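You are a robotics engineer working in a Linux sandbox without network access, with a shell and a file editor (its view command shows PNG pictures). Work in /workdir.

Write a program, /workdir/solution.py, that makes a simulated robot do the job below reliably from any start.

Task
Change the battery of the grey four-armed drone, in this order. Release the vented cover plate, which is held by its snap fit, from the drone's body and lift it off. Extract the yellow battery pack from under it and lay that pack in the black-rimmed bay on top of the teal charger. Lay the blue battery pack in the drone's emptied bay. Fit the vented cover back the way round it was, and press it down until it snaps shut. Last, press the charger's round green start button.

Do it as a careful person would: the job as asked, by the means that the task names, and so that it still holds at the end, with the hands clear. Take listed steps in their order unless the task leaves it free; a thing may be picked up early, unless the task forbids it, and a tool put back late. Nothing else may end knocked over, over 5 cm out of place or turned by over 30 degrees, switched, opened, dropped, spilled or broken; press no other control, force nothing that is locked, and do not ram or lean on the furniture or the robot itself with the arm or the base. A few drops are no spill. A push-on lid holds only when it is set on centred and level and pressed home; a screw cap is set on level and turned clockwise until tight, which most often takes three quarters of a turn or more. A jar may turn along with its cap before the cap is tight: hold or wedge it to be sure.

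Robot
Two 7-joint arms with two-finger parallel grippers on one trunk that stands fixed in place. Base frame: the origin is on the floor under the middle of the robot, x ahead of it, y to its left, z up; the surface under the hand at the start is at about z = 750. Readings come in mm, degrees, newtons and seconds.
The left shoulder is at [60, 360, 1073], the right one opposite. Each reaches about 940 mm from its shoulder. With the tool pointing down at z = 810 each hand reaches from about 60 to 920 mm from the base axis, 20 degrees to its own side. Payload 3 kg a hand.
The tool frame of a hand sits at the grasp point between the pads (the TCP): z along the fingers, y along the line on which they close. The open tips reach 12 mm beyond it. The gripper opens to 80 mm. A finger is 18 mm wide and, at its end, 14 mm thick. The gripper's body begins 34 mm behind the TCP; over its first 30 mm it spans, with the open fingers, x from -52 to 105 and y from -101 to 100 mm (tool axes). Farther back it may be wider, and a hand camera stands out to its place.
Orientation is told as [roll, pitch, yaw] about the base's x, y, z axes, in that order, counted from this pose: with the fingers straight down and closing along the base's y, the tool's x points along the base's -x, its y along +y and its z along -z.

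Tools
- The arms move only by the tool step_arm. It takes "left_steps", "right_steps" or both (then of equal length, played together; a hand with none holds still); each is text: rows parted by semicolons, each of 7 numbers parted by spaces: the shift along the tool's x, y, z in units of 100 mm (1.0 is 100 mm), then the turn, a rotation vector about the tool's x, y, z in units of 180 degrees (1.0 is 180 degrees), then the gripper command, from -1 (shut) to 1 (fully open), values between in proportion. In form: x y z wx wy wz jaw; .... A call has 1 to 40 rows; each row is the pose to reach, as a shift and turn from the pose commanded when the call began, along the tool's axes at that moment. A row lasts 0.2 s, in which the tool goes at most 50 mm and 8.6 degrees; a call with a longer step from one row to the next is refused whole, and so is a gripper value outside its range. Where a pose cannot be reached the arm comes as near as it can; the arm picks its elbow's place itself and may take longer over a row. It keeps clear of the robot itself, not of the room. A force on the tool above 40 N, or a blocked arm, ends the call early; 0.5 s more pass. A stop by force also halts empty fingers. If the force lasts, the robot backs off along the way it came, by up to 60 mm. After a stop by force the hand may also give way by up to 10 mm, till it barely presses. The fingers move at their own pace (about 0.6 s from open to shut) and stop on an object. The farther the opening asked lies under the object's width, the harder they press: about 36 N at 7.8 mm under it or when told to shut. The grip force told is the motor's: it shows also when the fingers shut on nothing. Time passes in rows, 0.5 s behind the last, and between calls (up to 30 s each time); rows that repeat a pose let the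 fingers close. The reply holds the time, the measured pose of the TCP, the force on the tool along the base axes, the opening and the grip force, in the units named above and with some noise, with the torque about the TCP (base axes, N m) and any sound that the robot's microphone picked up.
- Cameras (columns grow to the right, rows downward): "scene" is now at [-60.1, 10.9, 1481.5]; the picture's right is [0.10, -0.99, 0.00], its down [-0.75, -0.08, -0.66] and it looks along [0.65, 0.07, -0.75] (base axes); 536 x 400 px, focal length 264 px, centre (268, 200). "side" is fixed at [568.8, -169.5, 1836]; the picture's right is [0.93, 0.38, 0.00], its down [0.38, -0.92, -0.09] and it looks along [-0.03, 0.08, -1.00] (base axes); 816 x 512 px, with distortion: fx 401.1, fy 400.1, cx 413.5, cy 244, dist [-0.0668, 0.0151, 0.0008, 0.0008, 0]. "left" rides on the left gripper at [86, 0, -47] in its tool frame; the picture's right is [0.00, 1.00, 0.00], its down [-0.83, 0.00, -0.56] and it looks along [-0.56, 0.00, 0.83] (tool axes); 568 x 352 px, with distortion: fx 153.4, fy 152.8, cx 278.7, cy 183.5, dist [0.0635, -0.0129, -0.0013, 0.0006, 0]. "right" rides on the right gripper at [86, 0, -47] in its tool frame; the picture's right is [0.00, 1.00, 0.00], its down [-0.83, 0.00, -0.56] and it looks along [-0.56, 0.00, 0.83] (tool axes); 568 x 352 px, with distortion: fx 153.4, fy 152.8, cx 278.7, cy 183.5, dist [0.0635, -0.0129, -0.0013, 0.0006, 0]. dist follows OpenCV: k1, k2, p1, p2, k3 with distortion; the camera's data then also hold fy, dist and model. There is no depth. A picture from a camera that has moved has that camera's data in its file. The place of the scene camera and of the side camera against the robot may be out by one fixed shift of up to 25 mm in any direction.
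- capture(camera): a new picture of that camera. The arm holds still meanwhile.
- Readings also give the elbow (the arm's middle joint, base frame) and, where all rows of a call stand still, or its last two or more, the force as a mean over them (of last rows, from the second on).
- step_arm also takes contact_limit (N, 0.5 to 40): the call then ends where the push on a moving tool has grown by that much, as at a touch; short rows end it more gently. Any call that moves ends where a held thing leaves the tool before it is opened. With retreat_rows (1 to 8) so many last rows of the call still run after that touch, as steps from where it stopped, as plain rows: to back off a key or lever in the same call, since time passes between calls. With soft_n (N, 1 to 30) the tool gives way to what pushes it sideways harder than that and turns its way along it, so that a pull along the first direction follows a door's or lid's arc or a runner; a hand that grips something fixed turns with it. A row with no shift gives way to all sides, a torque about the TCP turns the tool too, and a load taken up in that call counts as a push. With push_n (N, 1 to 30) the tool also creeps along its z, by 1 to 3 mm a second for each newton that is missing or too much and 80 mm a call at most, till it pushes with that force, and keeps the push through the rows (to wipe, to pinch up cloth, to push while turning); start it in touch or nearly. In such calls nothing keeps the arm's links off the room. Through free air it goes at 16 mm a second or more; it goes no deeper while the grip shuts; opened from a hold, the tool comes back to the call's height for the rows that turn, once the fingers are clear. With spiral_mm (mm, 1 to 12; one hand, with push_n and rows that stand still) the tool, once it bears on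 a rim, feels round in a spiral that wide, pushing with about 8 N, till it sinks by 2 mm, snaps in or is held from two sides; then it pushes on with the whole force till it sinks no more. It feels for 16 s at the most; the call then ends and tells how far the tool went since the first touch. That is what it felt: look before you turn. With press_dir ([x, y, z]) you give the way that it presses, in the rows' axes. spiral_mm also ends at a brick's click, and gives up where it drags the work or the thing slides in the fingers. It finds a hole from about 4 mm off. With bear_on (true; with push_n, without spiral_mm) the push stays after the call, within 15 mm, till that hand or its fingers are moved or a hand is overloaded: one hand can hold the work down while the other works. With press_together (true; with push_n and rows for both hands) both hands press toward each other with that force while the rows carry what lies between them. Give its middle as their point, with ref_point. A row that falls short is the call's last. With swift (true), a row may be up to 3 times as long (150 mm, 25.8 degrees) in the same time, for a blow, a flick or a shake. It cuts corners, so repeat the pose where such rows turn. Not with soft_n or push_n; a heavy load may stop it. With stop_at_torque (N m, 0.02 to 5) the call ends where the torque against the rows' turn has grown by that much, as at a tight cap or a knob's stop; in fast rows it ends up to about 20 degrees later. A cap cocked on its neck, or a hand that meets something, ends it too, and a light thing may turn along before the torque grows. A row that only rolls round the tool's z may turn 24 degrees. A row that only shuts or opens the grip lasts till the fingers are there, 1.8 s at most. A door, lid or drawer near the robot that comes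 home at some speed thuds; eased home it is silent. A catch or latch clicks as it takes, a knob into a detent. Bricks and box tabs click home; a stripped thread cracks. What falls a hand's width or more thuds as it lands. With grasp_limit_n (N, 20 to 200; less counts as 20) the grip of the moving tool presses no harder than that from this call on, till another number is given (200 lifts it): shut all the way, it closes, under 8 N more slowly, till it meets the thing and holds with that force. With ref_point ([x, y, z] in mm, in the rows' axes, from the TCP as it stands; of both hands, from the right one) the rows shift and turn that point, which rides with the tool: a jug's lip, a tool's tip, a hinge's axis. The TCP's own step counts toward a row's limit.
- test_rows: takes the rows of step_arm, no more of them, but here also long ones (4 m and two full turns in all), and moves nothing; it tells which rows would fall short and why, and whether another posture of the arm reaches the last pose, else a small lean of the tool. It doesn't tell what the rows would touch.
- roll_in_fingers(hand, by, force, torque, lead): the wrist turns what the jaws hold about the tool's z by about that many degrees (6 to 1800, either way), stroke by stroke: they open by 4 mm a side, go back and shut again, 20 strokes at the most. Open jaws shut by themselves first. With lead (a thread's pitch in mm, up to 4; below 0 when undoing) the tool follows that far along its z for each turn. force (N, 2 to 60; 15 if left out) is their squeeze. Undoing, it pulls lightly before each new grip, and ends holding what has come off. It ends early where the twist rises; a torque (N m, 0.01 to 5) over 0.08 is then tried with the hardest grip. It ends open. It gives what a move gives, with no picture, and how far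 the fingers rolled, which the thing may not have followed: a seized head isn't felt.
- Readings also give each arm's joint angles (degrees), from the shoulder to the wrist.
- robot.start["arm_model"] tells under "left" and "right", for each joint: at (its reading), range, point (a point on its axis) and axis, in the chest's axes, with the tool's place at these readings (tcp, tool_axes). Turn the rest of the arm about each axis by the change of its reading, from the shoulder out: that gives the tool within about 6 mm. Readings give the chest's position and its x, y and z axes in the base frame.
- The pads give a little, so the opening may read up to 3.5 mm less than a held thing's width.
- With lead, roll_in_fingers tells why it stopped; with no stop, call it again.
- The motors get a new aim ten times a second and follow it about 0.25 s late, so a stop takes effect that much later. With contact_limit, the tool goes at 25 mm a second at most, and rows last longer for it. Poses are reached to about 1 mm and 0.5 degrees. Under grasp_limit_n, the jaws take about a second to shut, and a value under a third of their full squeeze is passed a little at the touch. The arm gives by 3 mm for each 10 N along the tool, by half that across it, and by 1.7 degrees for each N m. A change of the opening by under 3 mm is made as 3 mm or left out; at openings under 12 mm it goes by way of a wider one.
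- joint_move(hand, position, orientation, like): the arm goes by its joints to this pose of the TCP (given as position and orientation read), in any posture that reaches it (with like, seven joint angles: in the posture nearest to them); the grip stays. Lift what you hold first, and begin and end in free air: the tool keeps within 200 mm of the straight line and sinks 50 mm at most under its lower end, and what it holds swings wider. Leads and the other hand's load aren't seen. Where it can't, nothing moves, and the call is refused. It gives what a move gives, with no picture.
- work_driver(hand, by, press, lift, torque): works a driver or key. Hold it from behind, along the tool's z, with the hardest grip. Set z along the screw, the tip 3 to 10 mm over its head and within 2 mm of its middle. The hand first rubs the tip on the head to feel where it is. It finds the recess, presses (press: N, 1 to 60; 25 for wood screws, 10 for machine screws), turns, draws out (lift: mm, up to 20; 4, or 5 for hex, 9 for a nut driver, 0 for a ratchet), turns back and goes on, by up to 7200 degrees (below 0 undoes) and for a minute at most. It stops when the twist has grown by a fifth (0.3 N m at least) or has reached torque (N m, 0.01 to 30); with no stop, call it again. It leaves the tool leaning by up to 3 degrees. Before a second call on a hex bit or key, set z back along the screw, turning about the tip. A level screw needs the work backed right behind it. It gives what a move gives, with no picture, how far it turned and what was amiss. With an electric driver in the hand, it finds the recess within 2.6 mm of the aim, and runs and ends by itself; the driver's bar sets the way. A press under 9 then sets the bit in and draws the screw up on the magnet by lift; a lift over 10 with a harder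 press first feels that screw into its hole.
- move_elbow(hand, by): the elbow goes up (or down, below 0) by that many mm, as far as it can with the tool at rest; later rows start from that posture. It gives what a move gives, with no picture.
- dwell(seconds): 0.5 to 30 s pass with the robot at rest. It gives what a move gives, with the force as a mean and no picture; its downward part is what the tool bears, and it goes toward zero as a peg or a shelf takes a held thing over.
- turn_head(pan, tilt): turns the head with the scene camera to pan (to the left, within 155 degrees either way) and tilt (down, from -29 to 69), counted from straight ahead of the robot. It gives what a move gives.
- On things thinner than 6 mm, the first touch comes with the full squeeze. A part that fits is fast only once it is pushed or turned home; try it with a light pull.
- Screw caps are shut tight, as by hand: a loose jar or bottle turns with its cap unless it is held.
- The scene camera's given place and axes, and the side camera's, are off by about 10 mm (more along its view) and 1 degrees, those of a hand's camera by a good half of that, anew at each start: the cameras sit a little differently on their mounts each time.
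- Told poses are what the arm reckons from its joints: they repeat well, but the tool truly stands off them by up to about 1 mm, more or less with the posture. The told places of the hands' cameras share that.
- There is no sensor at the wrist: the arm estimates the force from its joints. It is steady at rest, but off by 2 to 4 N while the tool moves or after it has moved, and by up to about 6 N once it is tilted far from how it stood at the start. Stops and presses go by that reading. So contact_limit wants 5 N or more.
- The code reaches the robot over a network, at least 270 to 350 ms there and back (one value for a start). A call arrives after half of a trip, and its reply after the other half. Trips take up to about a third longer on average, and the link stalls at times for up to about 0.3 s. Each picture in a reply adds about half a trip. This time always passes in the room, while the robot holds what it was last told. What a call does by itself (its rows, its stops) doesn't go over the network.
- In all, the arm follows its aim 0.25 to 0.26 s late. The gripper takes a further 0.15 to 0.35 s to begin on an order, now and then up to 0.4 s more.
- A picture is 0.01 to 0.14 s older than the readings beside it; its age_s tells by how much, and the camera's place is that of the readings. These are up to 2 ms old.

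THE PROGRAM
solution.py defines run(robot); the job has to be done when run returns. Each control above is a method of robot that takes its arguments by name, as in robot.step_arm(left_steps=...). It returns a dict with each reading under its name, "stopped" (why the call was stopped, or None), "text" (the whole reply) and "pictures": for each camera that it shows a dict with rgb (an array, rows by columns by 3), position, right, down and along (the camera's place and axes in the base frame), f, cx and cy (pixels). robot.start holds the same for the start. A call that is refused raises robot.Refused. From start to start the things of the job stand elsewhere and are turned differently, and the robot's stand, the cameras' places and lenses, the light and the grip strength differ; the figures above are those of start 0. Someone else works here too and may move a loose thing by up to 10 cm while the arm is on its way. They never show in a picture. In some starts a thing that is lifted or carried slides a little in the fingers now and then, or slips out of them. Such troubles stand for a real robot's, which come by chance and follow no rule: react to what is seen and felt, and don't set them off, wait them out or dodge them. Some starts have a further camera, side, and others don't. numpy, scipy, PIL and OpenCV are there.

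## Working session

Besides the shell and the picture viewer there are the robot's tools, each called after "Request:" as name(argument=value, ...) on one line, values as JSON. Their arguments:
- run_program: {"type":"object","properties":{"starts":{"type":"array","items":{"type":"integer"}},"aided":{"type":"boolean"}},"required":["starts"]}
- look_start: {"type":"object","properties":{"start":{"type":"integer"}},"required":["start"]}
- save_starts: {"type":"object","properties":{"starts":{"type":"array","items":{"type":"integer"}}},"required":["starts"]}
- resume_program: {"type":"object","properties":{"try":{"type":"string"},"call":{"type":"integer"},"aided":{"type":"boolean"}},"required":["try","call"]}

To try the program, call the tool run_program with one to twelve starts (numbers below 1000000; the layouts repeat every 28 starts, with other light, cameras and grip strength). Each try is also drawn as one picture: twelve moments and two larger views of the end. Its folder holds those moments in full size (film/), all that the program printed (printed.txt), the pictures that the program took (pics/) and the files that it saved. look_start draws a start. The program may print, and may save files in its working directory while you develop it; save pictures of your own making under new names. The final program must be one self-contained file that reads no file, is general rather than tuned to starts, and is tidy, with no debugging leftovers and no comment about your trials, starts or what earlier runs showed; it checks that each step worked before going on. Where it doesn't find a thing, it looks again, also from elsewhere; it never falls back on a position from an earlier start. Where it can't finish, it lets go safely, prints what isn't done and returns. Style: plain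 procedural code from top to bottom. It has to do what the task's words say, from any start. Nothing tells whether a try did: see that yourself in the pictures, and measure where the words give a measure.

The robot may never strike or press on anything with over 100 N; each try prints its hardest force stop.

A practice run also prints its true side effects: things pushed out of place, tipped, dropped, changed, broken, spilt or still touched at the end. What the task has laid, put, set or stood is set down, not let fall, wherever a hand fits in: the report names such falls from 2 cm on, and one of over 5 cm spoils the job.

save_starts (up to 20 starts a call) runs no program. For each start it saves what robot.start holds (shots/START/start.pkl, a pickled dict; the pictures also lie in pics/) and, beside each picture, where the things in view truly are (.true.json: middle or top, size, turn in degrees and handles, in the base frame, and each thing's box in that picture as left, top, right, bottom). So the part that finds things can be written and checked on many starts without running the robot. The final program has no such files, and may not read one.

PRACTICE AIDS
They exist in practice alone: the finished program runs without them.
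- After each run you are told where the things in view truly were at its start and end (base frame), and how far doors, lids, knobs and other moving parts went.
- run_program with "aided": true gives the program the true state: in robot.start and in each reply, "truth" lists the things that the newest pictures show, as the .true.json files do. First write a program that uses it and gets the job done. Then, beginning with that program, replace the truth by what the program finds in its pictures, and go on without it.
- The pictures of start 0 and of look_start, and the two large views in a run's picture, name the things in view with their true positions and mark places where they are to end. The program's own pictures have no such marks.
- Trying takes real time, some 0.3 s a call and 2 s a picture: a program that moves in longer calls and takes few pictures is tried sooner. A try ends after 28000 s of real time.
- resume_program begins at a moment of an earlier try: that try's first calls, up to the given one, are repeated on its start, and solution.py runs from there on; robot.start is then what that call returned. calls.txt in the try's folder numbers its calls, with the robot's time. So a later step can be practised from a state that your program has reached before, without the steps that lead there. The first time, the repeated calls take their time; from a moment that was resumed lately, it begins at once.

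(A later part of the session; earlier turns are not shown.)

```bash
cd /workdir; ls; ls dev; cat dev/build.sh; cat dev/p0.py dev/p1.py
```

```text
dev
pics
runs
shots
solution.py
start0
v
a1.py
a2.py
ba.pkl
ba.py
build.sh
cal.pkl
cams.py
cov.py
crop.py
dbg.py
dv.py
e0L.npy
e0R.npy
e1.py
e2.py
e3.py
e4.py
e5.py
e6.py
e7.py
e8.py
e9.py
geo.py
kin.py
lg.py
lib0.py
mk.py
mod.py
mont.py
mot.py
p0.py
p1.py
p2.py
p3.py
ref0.npy
sol.py
t.py
t1.py
t2.py
t3.py
t4.py
t4p.py
t5.py
tab.py
vis.py
vw.py
x1.py
#!/bin/sh
cd /workdir/dev; cat p0.py p1.py p2.py p3.py > sol.py; cat sol.py $@ > ../solution.py; python3 -c "import sol" && wc -l sol.py
"""Changes the drone's battery: cover off, yellow pack into the charger, blue pack in, cover on, start button.

Poses are 4 x 4 matrices in mm. A hand's pose is the identity with its fingers straight down; its camera then
sits on its -x side. Things are found by matching the edges of their shapes in the pictures.
"""
import cv2
import numpy as np
from scipy.interpolate import CubicSpline
from scipy.optimize import least_squares
from scipy.spatial.transform import Rotation

TABLE = 750.0
CLEAR = TABLE + 82
UP = np.array([0.0, 0.0, 1.0])
DOWN = np.diag([-1.0, 1.0, -1.0])
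SHOULDER = {"left": np.array([60.0, 360.0]), "right": np.array([60.0, -360.0])}
state = {}


class Setback(Exception):
    """Something didn't work out; the step may be tried again."""


# ---------------------------------------------------------------- geometry

def turn(degrees):
    return Rotation.from_rotvec(degrees, degrees=True).as_matrix()


def pose(position, yaw=0.0, pitch=0.0):
    T = np.eye(4)
    T[:3, :3] = turn([0, 0, yaw]) @ turn([0, pitch, 0])
    T[:3, 3] = position
    return T


def shifted(T, x):
    """T after a shift x[:3] and a turn x[3:6] (degrees) in its own axes."""
    step = np.eye(4)
    step[:3, :3], step[:3, 3] = turn(x[3:6]), x[:3]
    return T @ step


def raised(T, mm):
    return pose(UP * mm) @ T


def at_height(T, z):
    return raised(T, z - T[2, 3])


def seen_from(A, B):
    return np.linalg.inv(A) @ B


def yaw_of(T):
    return np.degrees(np.arctan2(T[1, 0] - T[0, 1], T[0, 0] + T[1, 1]))


def tilt_of(T):
    return np.degrees(np.arccos(min(T[2, 2], 1.0)))


def levelled(T):
    return pose(T[:3, 3], yaw_of(T))


def near(A, B, mm, degrees):
    change = seen_from(A, B)
    return np.linalg.norm(change[:3, 3]) < mm and np.degrees(Rotation.from_matrix(change[:3, :3]).magnitude()) < degrees


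# ---------------------------------------------------------------- shapes
# The drone and its cover share a frame: the origin on the cover's top over the middle of the bay, x toward the
# narrow end. The charger's origin is the middle of its bay's floor, a pack's the middle of its label; x points to +.

GREY, TEAL, GOLD, GREEN = (1, 1, 1), (0.2, 1, 1), (1, 0.6, -0.1), (0.2, 1, -0.4)
SLOTS = [
    (-42.5, -16.6, 7.2), (-43.2, -10.4, 7.2), (-44.0, -4.1, 7.3), (-44.7, 2.3, 7.3), (-45.0, 8.7, 6.9), (-44.8, 15.2, 6.0),
    (-44.2, 21.7, 4.6), (-21.1, -30.1, 7.1), (-21.7, -24.1, 7.1), (-22.5, -18.1, 7.1), (-23.4, -11.9, 7.1), (-24.0, -5.8, 7.1),
    (-24.6, 0.5, 7.1), (-25.4, 6.8, 7.1), (-26.3, 13.2, 7.1), (-27.0, 19.7, 7.1), (-27.7, 26.3, 7.1), (-28.4, 32.9, 7.1),
    (-2.4, -24.8, 7.0), (-3.3, -18.9, 7.0), (-3.9, -12.8, 7.0), (-4.7, -6.7, 7.0), (-5.5, -0.6, 7.0), (-6.2, 5.7, 7.0),
    (-7.0, 12.1, 7.0), (-7.7, 18.4, 7.0), (-8.5, 24.9, 7.0), (15.9, -25.3, 5.1), (15.5, -19.7, 6.9), (14.8, -13.8, 6.9),
    (14.3, -7.8, 6.9), (13.6, -1.8, 6.9), (12.8, 4.2, 6.9), (12.0, 10.4, 6.9), (11.4, 16.6, 6.9), (10.7, 23.0, 6.9),
    (33.8, -20.5, 6.8), (33.1, -14.6, 6.8), (32.5, -8.7, 6.8), (31.8, -2.6, 6.8), (31.0, 3.5, 6.8), (30.3, 9.7, 6.8),
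    (29.6, 16.0, 6.8), (49.4, -21.3, 4.0), (49.6, -15.5, 5.3), (49.5, -9.6, 5.7), (49.0, -3.6, 6.0), (48.5, 2.4, 6.3),
    (48.1, 8.6, 6.4), (47.5, 14.8, 6.4),
]
RIM = [
    (63.0, 0.0), (61.0, 22.0), (57.1, 30.1), (47.0, 33.6), (22.0, 31.9), (0.0, 35.1), (-18.1, 41.6), (-36.0, 47.9),
    (-46.5, 43.4), (-60.7, 27.4), (-65.2, 0.0), (-60.6, -31.0), (-47.2, -47.9), (-32.0, -54.9), (-14.9, -47.6),
    (3.4, -38.6), (25.0, -33.5), (50.0, -32.7), (60.3, -28.3), (63.4, -18.0),
]
CUPS = [(63.7, 128.5, -19.8), (76.0, -125.6, -19.9), (-110.7, 118.1, 6.8), (-98.8, -132.1, 6.4)]
ROOTS = [(40, 38, -27), (41, -38, -27), (-50, 45, -14), (-47, -52, -14)]
BUTTON = (76.0, -66.0, 5.0)


def edges(line, z, colour=GREY, spacing=3.0):
    """Edge points along a polyline: place, direction to its left, and the change of colour that way."""
    line = np.array(line, float)
    run = np.r_[0, np.cumsum(np.linalg.norm(np.diff(line, axis=0), axis=1))]
    count = max(1, round(run[-1] / spacing))
    at = (np.arange(count) + 0.5) * run[-1] / count
    back, here, ahead = (np.stack([np.interp(at + d, run, c) for c in line.T], 1) for d in (-0.1, 0, 0.1))
    along = (ahead - back) / np.linalg.norm(ahead - back, axis=1)[:, None]
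    colour = np.tile(np.array(colour) / np.linalg.norm(colour), (count, 1))
    return np.c_[here, np.full(count, z), -along[:, 1], along[:, 0], np.zeros(count), colour]


def box(x0, x1, y0, y1):
    return [(x0, y0), (x1, y0), (x1, y1), (x0, y1), (x0, y0)]


def ring(x, y, radius):
    angles = np.radians(np.arange(0, 361, 5))
    return np.c_[x + radius * np.cos(angles), y + radius * np.sin(angles)]


def loop(points, inset=0.0):
    """A smooth closed line through the points, moved to its left by inset."""
    points = np.array(points + points[:1], float)
    run = np.r_[0, np.cumsum(np.linalg.norm(np.diff(points, axis=0), axis=1))]
    curve, at = CubicSpline(run, points, bc_type="periodic"), np.linspace(0, run[-1], 400)
    along = curve(at, 1) / np.linalg.norm(curve(at, 1), axis=1)[:, None]
    return curve(at) + inset * along[:, ::-1] * [-1, 1]


def slot_edges(x, y, half):
    lines = [[(1.5 - half, 1.15), (half - 1.5, 1.15)], [(half, 0.3), (half, -0.3)]]
    return np.vstack([edges(side * np.array(line) @ turn([0, 0, 3.45])[:2, :2] + (x, y), 0, spacing=4) for line in lines for side in (1, -1)])


def arm_edges(root, cup):
    along = np.subtract(cup, root)[:2]
    along = along / np.linalg.norm(along)
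    ends, aside = np.array([root[:2], cup[:2] - 20 * along]), 6 * along[::-1] * (1, -1)
    return np.vstack([edges(ends + aside, root[2], spacing=6), edges(ends[::-1] - aside, root[2], spacing=6)])


def pack_edges(wrap, stripe):
    return np.vstack([
        edges([(26.6, -2), (26.6, 12.7), (-26.6, 12.7), (-26.6, -2)], 0, wrap, 2),
        edges([(-26.6, -4), (-26.6, -10)], 0, GREY, 2), edges([(26.6, -10), (26.6, -4)], 0, GREY, 2),
        edges([(25, -3.2), (-25, -3.2)], 0, stripe, 2), edges([(-25, -10.7), (25, -10.7)], 0, stripe, 3),
        edges([(-25, -12.9), (25, -12.9)], 0, wrap, 3),
    ])


VENTS = np.vstack([slot_edges(*slot) for slot in SLOTS])
BRIM = edges(loop(RIM, -2), -15, spacing=4)
RINGS = np.vstack([edges(line, z, spacing=5) for x, y, z in CUPS for line in (ring(x, y, 16.2), ring(x, y, 14.4)[::-1])])
CLOSED = np.vstack([VENTS, RINGS])
DRONE = np.vstack([BRIM, *map(arm_edges, ROOTS, CUPS), *(edges(ring(x, y, 17), z, spacing=8) for x, y, z in CUPS)])
TUB = np.vstack([
    edges(loop(RIM, -0.9), -17, spacing=4), edges(loop(RIM, 0.9)[::-1], -17, spacing=4),
    edges(box(-39.7, 39.7, -17.7, 17.7), -23.7), edges(box(-37, 37, -15, 15)[::-1], -23.7), RINGS,
])
DISPLAY = edges(box(-41, 41, -55, -30)[::-1], 1, TEAL)
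CASE = np.vstack([DISPLAY, edges(box(-49, 99, -90, 28), 0, (-0.3, 1, 1), 6)])
PANEL = np.vstack([
    DISPLAY, edges(ring(*BUTTON[:2], 8), BUTTON[2], GREEN), edges([(-49, -20), (-49, -90), (99, -90), (99, 20)], 0, TEAL, 6),
    *(edges(box(x - 3.2, x + 3.2, -6.3, 6.3), 0.3, GOLD, 2) for x in (-28, 28)),
])
LABELS = {"yellow pack": pack_edges((1, 0.8, 0), (0, 0.2, 1)), "blue pack": pack_edges((0, 0.3, 1), (1, 0.8, 0.3))}


# ---------------------------------------------------------------- pictures

def view_of(picture):
    axes = np.array([picture["right"], picture["down"], picture["along"]], float).T
    told = pose(picture["position"])
    told[:3, :3] = Rotation.from_matrix(axes).as_matrix()
    dist = picture.get("dist")
    return {"told": told, "mount": np.zeros(6), "image": cv2.GaussianBlur(picture["rgb"].astype(np.float32), (0, 0), 0.6),
            "f": np.array([picture["f"], picture.get("fy") or picture["f"]]), "centre": np.array([picture["cx"], picture["cy"]]),
            "dist": np.zeros(5) if dist is None else np.array(dist, float)}


def camera_pose(view):
    return shifted(view["told"], view["mount"])


def project(view, T, points):
    M = seen_from(camera_pose(view), T)
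    p = points @ M[:3, :3].T + M[:3, 3]
    depth = np.maximum(p[..., 2], np.hypot(p[..., 0], p[..., 1]) / 2.4 + 1e-6)
    x, y = p[..., 0] / depth, p[..., 1] / depth
    k1, k2, p1, p2, k3 = view["dist"]
    r2 = x * x + y * y
    g = 1 + r2 * (k1 + r2 * (k2 + r2 * k3))
    bent = np.stack([x * g + 2 * p1 * x * y + p2 * (r2 + 2 * x * x), y * g + p1 * (r2 + 2 * y * y) + 2 * p2 * x * y], -1)
    return np.where((depth > p[..., 2])[..., None], -99, bent * view["f"] + view["centre"])


def sample(view, pixels):
    x, y = pixels[..., 0].astype(np.float32), pixels[..., 1].astype(np.float32)
    height, width = view["image"].shape[:2]
    inside = (x > 2) & (x < width - 3) & (y > 2) & (y < height - 3)
    return cv2.remap(view["image"], x, y, cv2.INTER_CUBIC, borderMode=cv2.BORDER_REPLICATE), inside


def plane_image(view, T, half, cell):
    """The picture laid on the x-y plane of T: columns follow x, rows follow y."""
    x, y = np.meshgrid(*(np.arange(-n, n + 1) * cell for n in np.round(np.ones(2) * half / cell)))
    return sample(view, project(view, T, np.stack([x, y, 0 * x], -1)))


def search(model, view, T, reach, yaws, scales=(1.0,), cell=1.0):
    """The best distinct matches of the model within reach of T in its plane, each as (score, pose)."""
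    level = model[:, 2].mean()
    T, places = T @ pose(UP * level), model[:, :3] - UP * level
    eye = seen_from(T, camera_pose(view))[:3, 3]
    lean = np.hypot(*eye[:2]) / abs(eye[2])
    radius = int(max(scales) * (np.hypot(places[:, 0], places[:, 1]) + abs(places[:, 2]) * lean).max() * 1.1 / cell) + 3
    image, inside = plane_image(view, T, np.add(reach, radius * cell), cell)
    image = cv2.GaussianBlur(image, (0, 0), 0.7)
    slopes = [cv2.Sobel(image, -1, dx, 1 - dx) / 8 for dx in (1, 0)]
    size = np.sqrt(sum((g * g).sum(2) for g in slopes)) + 1.0 + 0.02 * image.max(2)
    slopes = [cv2.GaussianBlur(g * (inside / size)[..., None], (0, 0), 0.6) for g in slopes]
    matches = []
    for scale in scales:
        for yaw in yaws:
            points, normals = places @ turn([0, 0, yaw]).T * scale, model[:, 3:6] @ turn([0, 0, yaw]).T
            flat = eye[:2] + (points[:, :2] - eye[:2]) * eye[2] / (eye[2] - points[:, 2:])
            col, row = np.clip(np.round(flat / cell).astype(int) + radius, 0, 2 * radius).T
            score = 0
            for axis in (0, 1):
                stencil = np.zeros((2 * radius + 1, 2 * radius + 1, 3), np.float32)
                np.add.at(stencil, (row, col), normals[:, axis, None] * model[:, 6:] / len(model))
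                score = score + cv2.matchTemplate(slopes[axis], stencil, cv2.TM_CCORR)
            for _ in range(2):
                _, value, _, spot = cv2.minMaxLoc(score)
                cv2.circle(score, spot, 4, -1, -1)
                place = np.r_[(np.array(spot) - np.array(score.shape[::-1]) // 2) * cell, 0]
                matches.append((value, T @ pose(eye + (place - eye) / scale - UP * level, yaw)))
    best = []
    for value, found in sorted(matches, key=lambda match: -match[0]):
        spots = project(view, found, model[::9, :3])
        if len(best) < 3 and all(np.linalg.norm(spots - other, axis=1).mean() > 4 for _, _, other in best):
            best.append((value, found, spots))
    return [match[:2] for match in best]


def measure(model, view, T, reach):
    """For each model point the nearest clear edge of its kind: pixel, direction across it, and whether one was found."""
    at = project(view, T, model[:, :3])
    along = project(view, T, model[:, :3] + 0.5 * np.cross(model[:, 3:6], UP)) - at
    along /= np.linalg.norm(along, axis=1)[:, None] + 1e-9
    step = project(view, T, model[:, :3] + 0.5 * model[:, 3:6]) - at
    across = along[:, ::-1] * [1, -1]
    across *= np.sign((across * step).sum(1))[:, None]
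    limit = np.clip(2 * reach * (across * step).sum(1), 1.5, 14)[:, None]
    offsets = np.arange(-30, 31) * 0.5
    strip = at[:, None] + offsets[:, None] * across[:, None]
    profile = sum(sample(view, strip + side * along[:, None])[0] for side in (-1, 0, 1)) / 3
    slope = np.gradient(profile, 0.5, axis=1)
    strength = (slope * model[:, None, 6:]).sum(2)
    peak = (strength >= np.roll(strength, 1, 1)) & (strength > np.roll(strength, -1, 1)) & (abs(offsets) <= limit)
    peak &= (strength > 0.6 * np.linalg.norm(slope, axis=2)) & (strength > 2 + 0.02 * profile.max(2))
    merit = np.sqrt(np.where(peak, strength, 0)) * np.exp(-((offsets / limit) ** 2))
    k, n = np.clip(merit.argmax(1), 1, len(offsets) - 2), np.arange(len(model))
    a, b, c = strength[n, k - 1], strength[n, k], strength[n, k + 1]
    offset = offsets[k] + 0.25 * np.clip((a - c) / np.minimum(a - 2 * b + c, -1e-6), -1, 1)
    found = (merit.max(1) > 0) & sample(view, at[None])[1][0]
    return at + offset[:, None] * across, across, found


def misses(model, view, T, seen, bloom):
    pixels, across, found = seen
    return (((project(view, T, model[:, :3]) - pixels) * across).sum(1) - bloom)[found]


def fit(model, view, T, slack):
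    """Refines the pose T on the edges in the view, as (share of edges that agree, pose).

    slack tells how far each of its six values may be off; the seventh unknown is how much bright areas bloom."""
    x = np.zeros(7)
    for reach in (3, 2, 1, 1):
        seen = measure(model, view, shifted(T, x), reach)

        def errors(x):
            miss = misses(model, view, shifted(T, x), seen, x[6]) / (0.3 + 0.2 * reach)
            return np.r_[0.5 * np.sign(miss) * np.sqrt(np.log1p(miss**2)), x / [*slack, 0.5]]

        x = least_squares(errors, x, method="lm", max_nfev=150).x
    T = shifted(T, x)
    return (abs(misses(model, view, T, measure(model, view, T, 1), x[6])) < 0.8).sum() / len(model), T


def find(model, view, T, slack, reach, yaws=(0,), scales=(1.0,), cell=1.0):
    return max((fit(model, view, found, slack) for _, found in search(model, view, T, reach, yaws, scales, cell)), key=lambda f: f[0])


def calibrate(model, views, poses, height):
    """The camera's true seat on its hand, the model's pose and the miss left, from views fitted one by one."""
    seen = [measure(model, view, T, 1.5) for view, T in zip(views, poses)]

    def errors(x):
        T = shifted(poses[0], x)
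        miss = [misses(model, {**view, "mount": x[7:]}, T, s, x[6]) for view, s in zip(views, seen)]
        return np.r_[*miss, np.degrees(T[:2, 2]) / 0.2, (T[2, 3] - height) / 5, x[6], x[7:] / [8, 8, 15, 0.6, 0.6, 0.6]]

    x = least_squares(errors, np.r_[np.zeros(7), views[0]["mount"]], method="lm").x
    result = least_squares(errors, x, loss="cauchy", f_scale=0.5)
    return result.x[7:], shifted(poses[0], result.x), np.median(abs(result.fun))


def teal_spot(view, T, reach):
    """Middle of the largest teal patch within reach of T in its plane, and how teal it is."""
    image, inside = plane_image(view, T, reach, 4)
    image = np.maximum(image, 0) * inside[..., None]
    teal = (image[..., 1:].min(2) - image[..., 0]) / (image.max(2) + 30)
    _, value, _, spot = cv2.minMaxLoc(cv2.blur(np.clip(teal, 0, 0.25), (31, 31)))
    return value, T @ pose([*(np.array(spot) - np.array(teal.shape[::-1]) // 2) * 4, 0])
```

```bash
cd /workdir; cat dev/p2.py; cat dev/dbg.py; cat dev/x1.py
```

```text
def look(camera):
    view = view_of(state["robot"].capture(camera=camera)["pictures"][camera])
    return {**view, "mount": state["mount"][camera]}


# ---------------------------------------------------------------- arms

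def hand_pose(hand):
    T = pose(state["reading"][hand + "_position"])
    T[:3, :3] = Rotation.from_euler("xyz", state["reading"][hand + "_orientation"], degrees=True).as_matrix()
    return T


def holding(hand):
    return state["jaw"][hand] == 0 and state["reading"][hand + "_opening"] > 12


def bearing_of(hand, T):
    dx, dy = T[:2, 3] - SHOULDER[hand]
    return np.degrees(np.arctan2(dy, dx))


def wrist_twist(hand, T):
    """How far the wrist is turned from the middle of its range at this pose."""
    return (yaw_of(T) - bearing_of(hand, T) - (55 if hand == "right" else -55) + 180) % 360 - 180


def wrist_yaw(hand, T):
    return wrist_twist(hand, T) + bearing_of(hand, T) + (55 if hand == "right" else -55)


def rows_through(hand, goals, step):
    here = last = hand_pose(hand)
    to_tool = DOWN @ here[:3, :3].T
    rows = []
    for goal in goals:
        ends = []
        for T in (last, goal):
            yaw = wrist_yaw(hand, T)
            ends.append(np.r_[T[:3, 3], yaw, Rotation.from_matrix(turn([0, 0, -yaw]) @ T[:3, :3]).as_rotvec(degrees=True)])
        change = ends[1] - ends[0]
        count = int(max(np.linalg.norm(change[:3]) / step, np.linalg.norm(change[3:]) / 7.5)) + 1
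        for x in np.linspace(ends[0], ends[1], count + 1)[1:]:
            spin = Rotation.from_matrix(to_tool @ turn([0, 0, x[3]]) @ turn(x[4:]) @ DOWN).as_rotvec()
            rows.append([*to_tool @ (x[:3] - here[:3, 3]) / 100, *spin / np.pi])
        last = goal
    return rows


def steps_of(hand, rows):
    jaw = state["jaw"][hand] / 40 - 1
    return {hand + "_steps": "; ".join(" ".join("%.5f" % value for value in [*row, jaw]) for row in rows[:40])}


def take_reply(hand, reply):
    """Keeps the readings and the sounds, and notices a load that has left this hand."""
    held = holding(hand) and hand in state["load"]
    state["reading"] = reply
    state["sounds"] += str(reply.get("heard") or "")
    if held and not holding(hand):
        name, _ = state["load"].pop(hand)
        state["known"][name] = at_height(levelled(hand_pose(hand)), TABLE + 20)
        raise Setback(f"the {name} slipped out of the fingers")


def play(hand, rows, **options):
    take_reply(hand, state["robot"].step_arm(**steps_of(hand, rows), **options))
    return state["reading"]["stopped"]


def jaws(hand, opening):
    if opening > 0:
        state["load"].pop(hand, None)
    state["jaw"][hand] = opening
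    play(hand, [[0] * 6] * 4)
    return state["reading"][hand + "_opening"]


def move(hand, *goals, step=40, **options):
    """Moves through the goals. With a contact_limit it tells whether a touch ended the move."""
    for goal in goals:
        for _ in range(4):
            rows = rows_through(hand, [goal], step)
            stopped = play(hand, rows, **options)
            if stopped and "left the tool" in stopped:
                play(hand, [[0] * 6] * 4)
            elif stopped and "contact_limit" in options:
                return True
            elif stopped:
                raise Setback(f"the {hand} arm was stopped: {stopped}")
            elif len(rows) <= 40:
                break
        if not near(hand_pose(hand), goal, 8, 4):
            raise Setback(f"the {hand} arm can't reach that far")
    return False


def settle(hand, goal):
    """Moves to the goal and takes up what is left of the way."""
    move(hand, goal, step=20)
    if not near(hand_pose(hand), goal, 0.5, 0.3):
        move(hand, goal)


def rise(hand, z=CLEAR):
    if hand_pose(hand)[2, 3] < z - 3:
        move(hand, at_height(hand_pose(hand), z), step=15)


def in_reach(hand, goal):
    return "every row is in reach" in state["robot"].test_rows(**steps_of(hand, rows_through(hand, [goal], 45)))["text"]


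def swing(hand, goal):
    """Goes by the joints, in the usual posture if that can be had."""
    bearing = bearing_of(hand, goal)
    roll = (bearing - wrist_yaw(hand, goal)) * (1 if hand == "right" else -1)
    usual = [float(angle) for angle in (bearing, 10, 0, 150, 0, 25, np.clip(roll, -200, 110))]
    angles = Rotation.from_matrix(goal[:3, :3]).as_euler("xyz", degrees=True)
    for options in ({"like": usual}, {}):
        try:
            reply = state["robot"].joint_move(hand=hand, position=goal[:3, 3].tolist(), orientation=angles.tolist(), **options)
        except state["robot"].Refused:
            continue
        take_reply(hand, reply)
        if near(hand_pose(hand), goal, 8, 4):
            return
    raise Setback(f"the {hand} arm finds no way there")


def travel(hand, goal):
    """Goes to the goal over the top of the things on the table."""
    rise(hand)
    over = at_height(goal, max(goal[2, 3], CLEAR))
    twisted = abs(state["reading"][hand + "_joint angles"][4]) > 110
    if (not twisted or near(hand_pose(hand), over, 80, 30)) and in_reach(hand, over):
        move(hand, over, step=30 if hand in state["load"] else 45)
    else:
        swing(hand, over)
    if goal[2, 3] < CLEAR - 1:
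        move(hand, goal, step=15)




# ==== DEBUG
import pickle, time
np.set_printoptions(precision=1, suppress=True, linewidth=220)
NOTES=[]; LOG=[]; TRUTH={}; SNAP={}; COUNT=[0]
def _six(T): return np.r_[T[:3,3],Rotation.from_matrix(T[:3,:3]).as_euler('xyz',degrees=True)]
def _fmt(x):
    if isinstance(x,np.ndarray) and x.shape==(4,4): return str(_six(x))
    if isinstance(x,tuple): return ' '.join(_fmt(y) for y in x)
    if isinstance(x,float): return '%.2f'%x
    if isinstance(x,dict) or callable(x) or (isinstance(x,np.ndarray) and x.ndim>1): return ''
    return str(x)
def _wrap(name):
    f=globals()[name]
    def g(*a,**k):
        t=time.time(); r=f(*a,**k); NOTES.append('    %s(%s) -> %s  %.1fs'%(name,_fmt(tuple(x for x in a if isinstance(x,str))),_fmt(r),time.time()-t)); return r
    globals()[name]=g
for _n in ('spot','recognise','study_drone','cover_in_hand','pack_in_hand'): _wrap(_n)
class _Robot:
    def __init__(s,r): s.r=r; s.Refused=r.Refused; s.start=r.start
    def __getattr__(s,n):
        f=getattr(s.r,n)
        def g(**k):
            COUNT[0]+=1
            try: r=f(**k)
            except s.r.Refused as e: NOTES.append('%d REFUSED %s %s'%(COUNT[0],n,str(e)[:200])); raise
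            TRUTH.update({x['name']:x for x in r.get('truth',[])})
            if n=='capture':
                c=k['camera']; LOG.append(dict(tag=str(COUNT[0]),name=c,cam=r['pictures'][c],truth=dict(TRUTH),mount=state['mount'][c],reading={a:b for a,b in state['reading'].items() if a not in('pictures','truth')}))
                NOTES.append('%d capture %s #%d '%(COUNT[0],c,len(LOG)-1)+' '.join('%s%s %s t%s'%(x['name'][:7],x.get('centre',x.get('top')),x.get('yaw'),x.get('tilt')) for x in r.get('truth',[]) if 'pack' in x['name'] or 'cover' in x['name'] or 'drone battery' in x['name']).replace('.0',''))
            elif n=='test_rows':
                if 'every row' not in r['text']: NOTES.append('%d test %s'%(COUNT[0],r['text'][:160]))
            else:
                h=k.get('hand') or ('left' if 'left_steps' in k else 'right')
                NOTES.append('%d %.0fs %s %s %s %s F%s o%.1f j%s %s %s'%(COUNT[0],r['t'],n[:5],h,r[h+'_position'],r[h+'_orientation'],r[h+'_force'],r[h+'_opening'],[int(j) for j in r[h+'_joint angles']],r.get('heard') or '',(r['stopped'] or '')[:70]+(' SHORT' if 'out of reach' in r['text'] else '')))
            return r
        return g
def _step(words,f):
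    def g():
        SNAP[COUNT[0]]=pickle.dumps({k:v for k,v in state.items() if k not in('robot','reading')}); NOTES.append('== %s @%d'%(words,COUNT[0]))
        try: f()
        except Setback as e: NOTES.append('!! %s'%e); raise
    return words,g
STEPS=[_step(*s) for s in STEPS]
_run=run
def run(robot):
    try: _run(_Robot(robot))
    finally:
        open('notes.txt','w').write('\n'.join(NOTES)); pickle.dump(LOG,open('log.pkl','wb')); pickle.dump(SNAP,open('snap.pkl','wb'))

def tr(tag):
    r=state['robot'].capture(camera='left'); t={x['name']:x for x in r['truth']}; R=state['reading']
    print(tag,'L',R['left_position'][2],R['left_force'],R['left_opening'],'R',R['right_position'][2],R['right_force'],R.get('heard'),'|',*[(t[n]['tilt'],t[n]['foot_top_z']) for n in ('drone frame','vented cover') if n in t])
def run(robot):
    state.update(robot=robot, reading=robot.start, jaw={"left": 0, "right": 0}, load={}, known={}, sounds="", table=TABLE, mount={c: np.zeros(6) for c in ("left", "right", "scene")})
    G=hand_pose('left'); tr('0')
    if PRESS: play('right',[[0]*6]*6,push_n=PRESS,bear_on=True,press_dir=[-0.24,0,0.97]); tr('press')
    for k in range(8):
        play('left',[[0,0,-.015,0,0,0],[0,0,-.03,0,0,0],[0,0,-.03,0,0,0],[0,0,-.03,0,0,0]]); tr(k)
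        if 'pop' in state['sounds']: break
```

```bash
cd /workdir; cat dev/p3.py
```

```text
# ---------------------------------------------------------------- finding things

FLAT = [5, 5, 1, 0.2, 0.2, 3]
FREE = [8, 8, 8, 12, 12, 8]
ANY_YAW = range(0, 360, 6)
REST = {"left": pose([420, 430, TABLE + 250]), "right": pose([440, -260, TABLE + 190], 0, 18)}
LOOKOUTS = {
    "left": [pose([430, y, TABLE + 190], -40, 18) for y in (380, 150)],
    "right": [pose([x, y, TABLE + 190], yaw, 18) for x, y, yaw in ((440, -260, 0), (440, 20, 40), (500, -400, 0))],
}


def spot(name, view):
    """A rough pose of the thing from a picture of the whole table, or None."""
    if name == "charger":
        score, T = teal_spot(view, pose([650, -100, TABLE + 30]), (350, 550))
        return T @ pose([0, 0, 0], -90) @ pose([-25, 31, 0]) if score > 0.1 else None
    if name in LABELS:
        score, T = search(LABELS[name], view, pose([400, -150, TABLE + 20]), (230, 380), range(0, 360, 10), cell=2)[0]
        return T if score > 0.6 else None
    shape, z = (BRIM, TABLE + 25) if name == "cover" else (DRONE, TABLE + 54)
    score, T = search(shape, view, pose([420, 100, z]), (200, 380), range(0, 360, 5), cell=3 if name == "cover" else 4)[0]
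    return T if score > 0.4 else None


def guesses(name, hand):
    """Where to look for a thing: where it was last seen, then wherever the head or the hand sights it."""
    if name in state["known"]:
        yield state["known"][name]
    T = spot(name, look("scene"))
    if T is not None:
        yield T
    for lookout in LOOKOUTS[hand]:
        travel(hand, lookout)
        for camera in (hand, "scene"):
            T = spot(name, look(camera))
            if T is not None:
                yield T


def recognise_flat(fine, coarse, least, view, guess):
    agree, T = find(fine, view, guess, FLAT, 12, (-3, 0, 3))
    if agree < least:
        rough = search(coarse, view, guess, 130, ANY_YAW, cell=2)[0][1]
        agree, T = find(fine, view, rough, FLAT, 10, (-4, -2, 0, 2, 4))
    return agree / least, T


def recognise_pack(label, view, guess):
    agree, T = find(label, view, guess, FREE, 10, (-6, 0, 6))
    for scales in ([1.0], np.geomspace(0.7, 1.5, 8)):
        if agree < 0.75:
            agree, T = max((agree, T), find(label, view, levelled(guess), FREE, 120, range(0, 360, 8), scales), key=lambda f: f[0])
    for z in state["table"] + np.array([20, 50]):
        if abs(T[2, 3] - z) < 6 and tilt_of(T) < 6:
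            eye = camera_pose(view)[:3, 3]
            place = eye + (T[:3, 3] - eye) * (z - eye[2]) / (T[2, 3] - eye[2])
            T = fit(label, view, pose(place, yaw_of(T)), [5, 5, 0.05, 0.05, 0.05, 3])[1]
    return agree / 0.7, T


def recognise_cover(view, guess):
    agree, T = find(VENTS, view, guess, FREE, 12, (-3, 0, 3), np.geomspace(0.88, 1.06, 7))
    for roll, pitch in ((0, 0), (0, -18), (0, 18), (-18, 0), (18, 0)):
        if agree < 0.75:
            leaning = shifted(levelled(guess), [0, 0, 0, roll, pitch, 0])
            for _, rough in search(np.vstack([BRIM, VENTS[::4]]), view, leaning, 110, range(0, 360, 8), np.geomspace(0.7, 1.3, 6), 2)[:1]:
                found = find(VENTS, view, rough, FREE, 14, (-6, -3, 0, 3, 6), np.geomspace(0.9, 1.1, 7))
                agree, T = max((agree, T), found, key=lambda f: f[0])
    return agree / 0.6, T


def recognise(name, view, guess):
    """The thing's pose in a close view, and how sure that is: from 1 on it can be trusted."""
    if name in LABELS:
        return recognise_pack(LABELS[name], view, guess)
    if name == "cover":
        return recognise_cover(view, guess)
    if name == "charger":
        return recognise_flat(PANEL, CASE, 0.45, view, guess)
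    return recognise_flat(TUB, DRONE, 0.5, view, guess)


def locate(name, hand, vantage):
    """Looks at a thing from vantage(its pose) till it is seen well from there; returns its pose and that view."""
    for guess in guesses(name, hand):
        doubts = 0
        for _ in range(6):
            aside = pose([(0, 0, 0), (25, 0, 10), (-20, 25, 0)][doubts])
            travel(hand, vantage(guess) @ aside)
            view = look(hand)
            sure, T = recognise(name, view, guess)
            if sure >= 1 and near(T, guess, 25, 12):
                state["known"][name] = T
                return T, view
            doubts += int(sure < 1)
            if sure < 0.5 or doubts > 2:
                break
            guess = T if sure > 0.75 else guess
    raise Setback(f"the {name} is nowhere to be seen")


# ---------------------------------------------------------------- the drone and its cover

BRIM_GRIP = pose([28, -2, -6.5], 1.5)
CUP_GRIP = pose([63, 128, -28], 245, -14)
PARKED = pose([-225, -30, 34])
STUDIES = {
    "right": [(0, 0, 160), (0, 30, 130), (85, 0, 95), (170, 0, 95)],
    "left": [(0, 0, 160), (0, 30, 130), (-175, 0, 95), (-100, 0, 90)],
}


def aimed_at(T, yaw, pitch, distance):
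    """The hand's pose whose camera looks at T's origin from that distance."""
    hand = pose([0, 0, 0], yaw, pitch)
    sight = np.array([-86, 0, 47]) + distance * np.array([np.sin(np.radians(22)), 0, -np.cos(np.radians(22))])
    return pose(T[:3, 3] - hand[:3, :3] @ sight, yaw, pitch)


def study_drone(hand, guess):
    """Looks at the closed drone from several sides, which also tells how the camera sits on the hand."""
    views, poses, mount, T = [], [], np.zeros(6), guess
    for angles in STUDIES[hand]:
        travel(hand, aimed_at(T, *angles))
        view = {**look(hand), "mount": mount}
        if not views:
            T = search(DRONE, view, T, 130, range(0, 360, 4), (0.9, 1, 1.1), 3)[0][1]
        agree, seen = find(VENTS, view, T, [5, 5, 5, 2, 2, 3], 14, (-4, -2, 0, 2, 4), np.geomspace(0.88, 1.12, 9))
        if agree < 0.7:
            return None
        views.append(view)
        poses.append(fit(CLOSED, view, seen, [1] * 6)[1])
        mount, T, miss = calibrate(CLOSED, views, poses, TABLE + 54)
        if miss > 0.4:
            return None
    state["mount"][hand] = mount
    return levelled(T)


def beside(drone):
    """Where the right hand waits while the left one works over the drone."""
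    return pose(drone[:3, 3] + [70, -320, 70], 100)


def find_drone():
    travel("left", REST["left"])
    for guess in guesses("drone", "right"):
        drone = study_drone("right", guess)
        if drone is not None:
            break
    else:
        raise Setback("the drone is nowhere to be seen")
    state["known"]["drone"], state["table"] = drone, drone[2, 3] - 54
    travel("right", beside(drone))
    cover = study_drone("left", drone)
    if cover is None or not near(cover, drone, 4, 2):
        raise Setback("the two hands don't see the drone in the same place")
    state["known"]["cover"], state["link"] = cover, seen_from(drone, cover)


def over_cover(cover):
    return at_height(levelled(cover @ BRIM_GRIP), max(cover[2, 3] + 32, CLEAR))


def grip_cover(cover):
    grip = cover @ BRIM_GRIP
    settle("left", grip @ pose([0, 0, 18]))
    move("left", grip, step=4, contact_limit=7)
    if not 55 < jaws("left", 0) < 75:
        raise Setback("the fingers missed the cover")
    state["load"]["left"] = ("cover", seen_from(hand_pose("left"), cover))


def take_cover_off():
    jaws("left", 80)
    cover, _ = locate("cover", "left", over_cover)
    cover = levelled(cover)
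    drone = state["known"]["drone"] = cover @ np.linalg.inv(state["link"])
    cup = drone @ CUP_GRIP
    jaws("right", 56)
    travel("right", cup @ pose([0, 0, 60]))
    state["sounds"] = ""
    try:
        grip_cover(cover)
        grip = hand_pose("left")
        move("right", cup, step=10, contact_limit=7)
        if not 25 < jaws("right", 0) < 40:
            raise Setback("the fingers missed the drone's arm")
        move("left", raised(grip, 16), step=1.5, contact_limit=25)
        if "pop" not in state["sounds"]:
            move("left", grip, step=3, contact_limit=25)
            raise Setback("the cover didn't come loose")
    except Setback:
        if "pop" not in state["sounds"]:
            jaws("left", 80)
            raise
    finally:
        jaws("right", 56)
        move("right", hand_pose("right") @ pose([0, 0, 70]), beside(drone))


def hold_cover_aside():
    if "left" not in state["load"]:
        jaws("left", 80)
        grip_cover(locate("cover", "left", over_cover)[0])
    parked = state["known"]["drone"] @ PARKED @ BRIM_GRIP
    rise("left", parked[2, 3])
    move("left", parked, step=25)


def cover_in_hand():
    hand = hand_pose("left")
    sure, cover = recognise_cover(look("left"), hand @ state["load"]["left"][1])
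    if sure < 1:
        raise Setback("the cover can't be made out in the hand")
    state["load"]["left"] = ("cover", seen_from(hand, cover))
    return state["load"]["left"][1]


def set_cover_on(seat):
    rise("left")
    move("left", raised(seat @ BRIM_GRIP, 34), step=25)
    for _ in range(3):
        grip = seat @ np.linalg.inv(cover_in_hand())
        if near(hand_pose("left"), raised(grip, 12), 1.5, 1):
            break
        settle("left", raised(grip, 12))
    move("left", raised(grip, -2), step=2, contact_limit=6)
    jaws("left", 80)
    state["known"]["cover"] = seat


def fit_cover():
    if not holding("left"):
        state["load"].pop("left", None)
        hold_cover_aside()
    drone, _ = locate("drone", "right", lambda T: T @ pose([-25, 0, 41], 180))
    travel("right", beside(drone))
    seat = drone @ state["link"]
    state["sounds"] = ""
    set_cover_on(seat)
    cover, _ = locate("cover", "left", over_cover)
    if not near(cover, seat, 4, 4):
        raise Setback("the cover doesn't lie square on the drone")
    jaws("left", 0)
    settle("left", levelled(cover) @ pose([0, 0, 20]))
    for force in (12, 22):
        move("left", levelled(cover) @ pose([0, 0, 2]), step=2, contact_limit=force)
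        move("left", levelled(cover) @ pose([0, 0, 20]), step=10)
        if "snap" in state["sounds"]:
            return travel("left", REST["left"])
    raise Setback("the cover didn't snap shut")


# ---------------------------------------------------------------- the packs and the button

def pack_grip(pack):
    """With the camera over the pack's + end, unless the wrist can't turn that far."""
    grip = levelled(pack) @ pose([0, 0, 1.2], 180)
    return grip if abs(wrist_twist("right", grip)) < 135 else grip @ pose([0, 0, 0], 180)


def over_pack(pack):
    return at_height(pack_grip(pack), max(pack[2, 3] + 40, CLEAR))


def pick_pack(name):
    jaws("right", 46)
    pack, _ = locate(name, "right", over_pack)
    grip = pack_grip(pack)
    if near(pack, state["known"]["drone"] @ pose([0, 0, -25]), 18, 360):
        jaws("right", 34)
    move("right", raised(grip, 28), step=15)
    sure, seen = recognise(name, look("right"), pack)
    if sure < 1 or not near(seen, pack, 5, 5):
        raise Setback(f"the {name} isn't where it was a moment ago")
    grip = seen_from(levelled(pack), grip)
    settle("right", raised(levelled(seen) @ grip, 22))
    move("right", levelled(seen) @ grip, step=6, contact_limit=7)
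    if not 22 < jaws("right", 0) < 29:
        jaws("right", 40)
        raise Setback(f"the fingers missed the {name}")
    state["load"]["right"] = (name, seen_from(hand_pose("right"), seen))
    rise("right")


def pack_in_hand(view):
    """The pack's pose in the hand. Its distance from the camera is too unsure to tell a small lengthwise slide."""
    name, grasped = state["load"]["right"]
    hand = hand_pose("right")
    agree, pack = find(LABELS[name], view, hand @ grasped, [5, 1, 5, 1, 10, 1], 14, (0,), np.geomspace(0.72, 1.08, 9))
    if agree < 0.5:
        return grasped
    held = seen_from(hand, pack)
    ray = held[:3, 3] - seen_from(hand, camera_pose(view))[:3, 3]
    if abs(grasped[0, 3] - held[0, 3]) < 4.5:
        held[:3, 3] += ray * (grasped[0, 3] - held[0, 3]) / ray[0]
    return held


def gate():
    """The free lane in front of the charger."""
    return at_height(state["known"]["charger"] @ pose([-40, -400, 0], 180), CLEAR)


def over_bay(place, T, reversed_pack):
    if place == "charger":
        return T @ (pose([10, -30, 75]) if reversed_pack else pose([-40, -30, 75], 180))
    return T @ (pose([25, 0, 41]) if reversed_pack else pose([-25, 0, 41], 180))


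def lay_pack(name, place, seat, rim, opening):
    """Lays the held pack into the bay, + to +. seat and rim are the heights of the seated label and of the bay's rim."""
    reversed_pack = state["load"]["right"][1][0, 0] > 0
    bay, view = locate(place, "right", lambda T: over_bay(place, T, reversed_pack))
    entry = bay @ pose([0, 0, rim + 20])
    move("right", raised(entry @ np.linalg.inv(pack_in_hand(view)), 22), step=15)
    view = look("right")
    sure, seen = recognise(place, view, bay)
    if sure >= 1 and not near(seen, bay, 4, 2):
        raise Setback(f"the {place} isn't where it was a moment ago")
    held = pack_in_hand(view)
    for x, y in ((0, 0), (2.5, 0), (-2.5, 0), (0, 2), (0, -2), (5, 0), (-5, 0)):
        grip = entry @ pose([x, y, 0]) @ np.linalg.inv(held)
        settle("right", raised(grip, 7))
        move("right", raised(grip, seat - rim - 24), step=3, contact_limit=6)
        if hand_pose("right")[2, 3] < grip[2, 3] - 4.5:
            break
        move("right", raised(hand_pose("right"), 7), step=10)
    else:
        raise Setback(f"the {name} doesn't go into the bay")
    jaws("right", opening)
    state["known"][name] = bay @ pose([0, 0, seat])
    rise("right")
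    bay, view = locate(place, "right", lambda T: over_bay(place, T, reversed_pack))
    sure, pack = recognise(name, view, bay @ pose([0, 0, seat]))
    if sure < 0.7 or not near(pack, bay @ pose([0, 0, seat]), 7, 7):
        raise Setback(f"the {name} doesn't lie in the bay")


def find_charger():
    state["known"]["charger"] = next(guesses("charger", "right"), None)
    if state["known"]["charger"] is None:
        del state["known"]["charger"]
        raise Setback("the charger is nowhere to be seen")


def yellow_to_charger():
    if "right" not in state["load"]:
        if "yellow pack" not in state["known"]:
            state["known"]["yellow pack"] = state["known"]["drone"] @ pose([0, 0, -4])
        pick_pack("yellow pack")
    if hand_pose("right")[0, 3] < gate()[0, 3] + 100:
        travel("right", gate())
    lay_pack("yellow pack", "charger", 20, 8, 44)
    travel("right", raised(gate(), 20))


def blue_to_drone():
    if "right" not in state["load"]:
        pick_pack("blue pack")
    drone = state["known"]["drone"]
    if not near(hand_pose("right"), drone, 130, 360):
        travel("right", at_height(pose(drone[:3, 3] + [0, -170, 0], 120), CLEAR))
    lay_pack("blue pack", "drone", -31, -24, 33)


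def press_start():
    jaws("right", 0)
    lane = state["known"]["charger"] @ pose([-20, -340, 120], 2)
    if hand_pose("right")[0, 3] < lane[0, 3] + 100:
        travel("right", lane)
    charger, _ = locate("charger", "right", lambda T: T @ pose([16, -66, 80], 2))
    button = charger @ pose(BUTTON, 2)
    settle("right", raised(button, 26))
    state["sounds"] = ""
    for force in (7, 12):
        move("right", raised(button, 5), step=2, contact_limit=force)
        move("right", raised(button, 26), step=10)
        if "click" in state["sounds"]:
            move("right", charger @ pose([16, -66, 80], 2), lane)
            return
    raise Setback("the button didn't click")


def let_go():
    """Sets down whatever the hands hold and draws them back."""
    for hand in ("right", "left"):
        try:
            if holding(hand):
                state["load"].pop(hand, None)
                move(hand, at_height(hand_pose(hand), TABLE + 10), step=5, contact_limit=6)
            jaws(hand, min(80, state["reading"][hand + "_opening"] + 12))
            rise(hand, CLEAR + 30)
        except (Setback, state["robot"].Refused) as why:
            print(f"The {hand} hand stays where it is: {why}.")


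STEPS = [
    ("find the charger", find_charger),
    ("find the drone", find_drone),
    ("release the cover", take_cover_off),
    ("lift the cover off", hold_cover_aside),
    ("lay the yellow pack in the charger", yellow_to_charger),
    ("lay the blue pack in the drone", blue_to_drone),
    ("snap the cover back on", fit_cover),
    ("press the start button", press_start),
]


def run(robot):
    state.update(robot=robot, reading=robot.start, jaw={"left": 80, "right": 80}, load={}, known={}, sounds="", table=TABLE,
                 mount={camera: np.zeros(6) for camera in ("left", "right", "scene")})
    for number, (words, step) in enumerate(STEPS):
        for _ in range(5):
            try:
                step()
                break
            except (Setback, robot.Refused) as why:
                print(f"Trying to {words}: {why}.")
        else:
            let_go()
            print("Not done: " + "; ".join(words for words, _ in STEPS[number:]) + ".")
            return
    print("The battery is changed and the charger started.")
```

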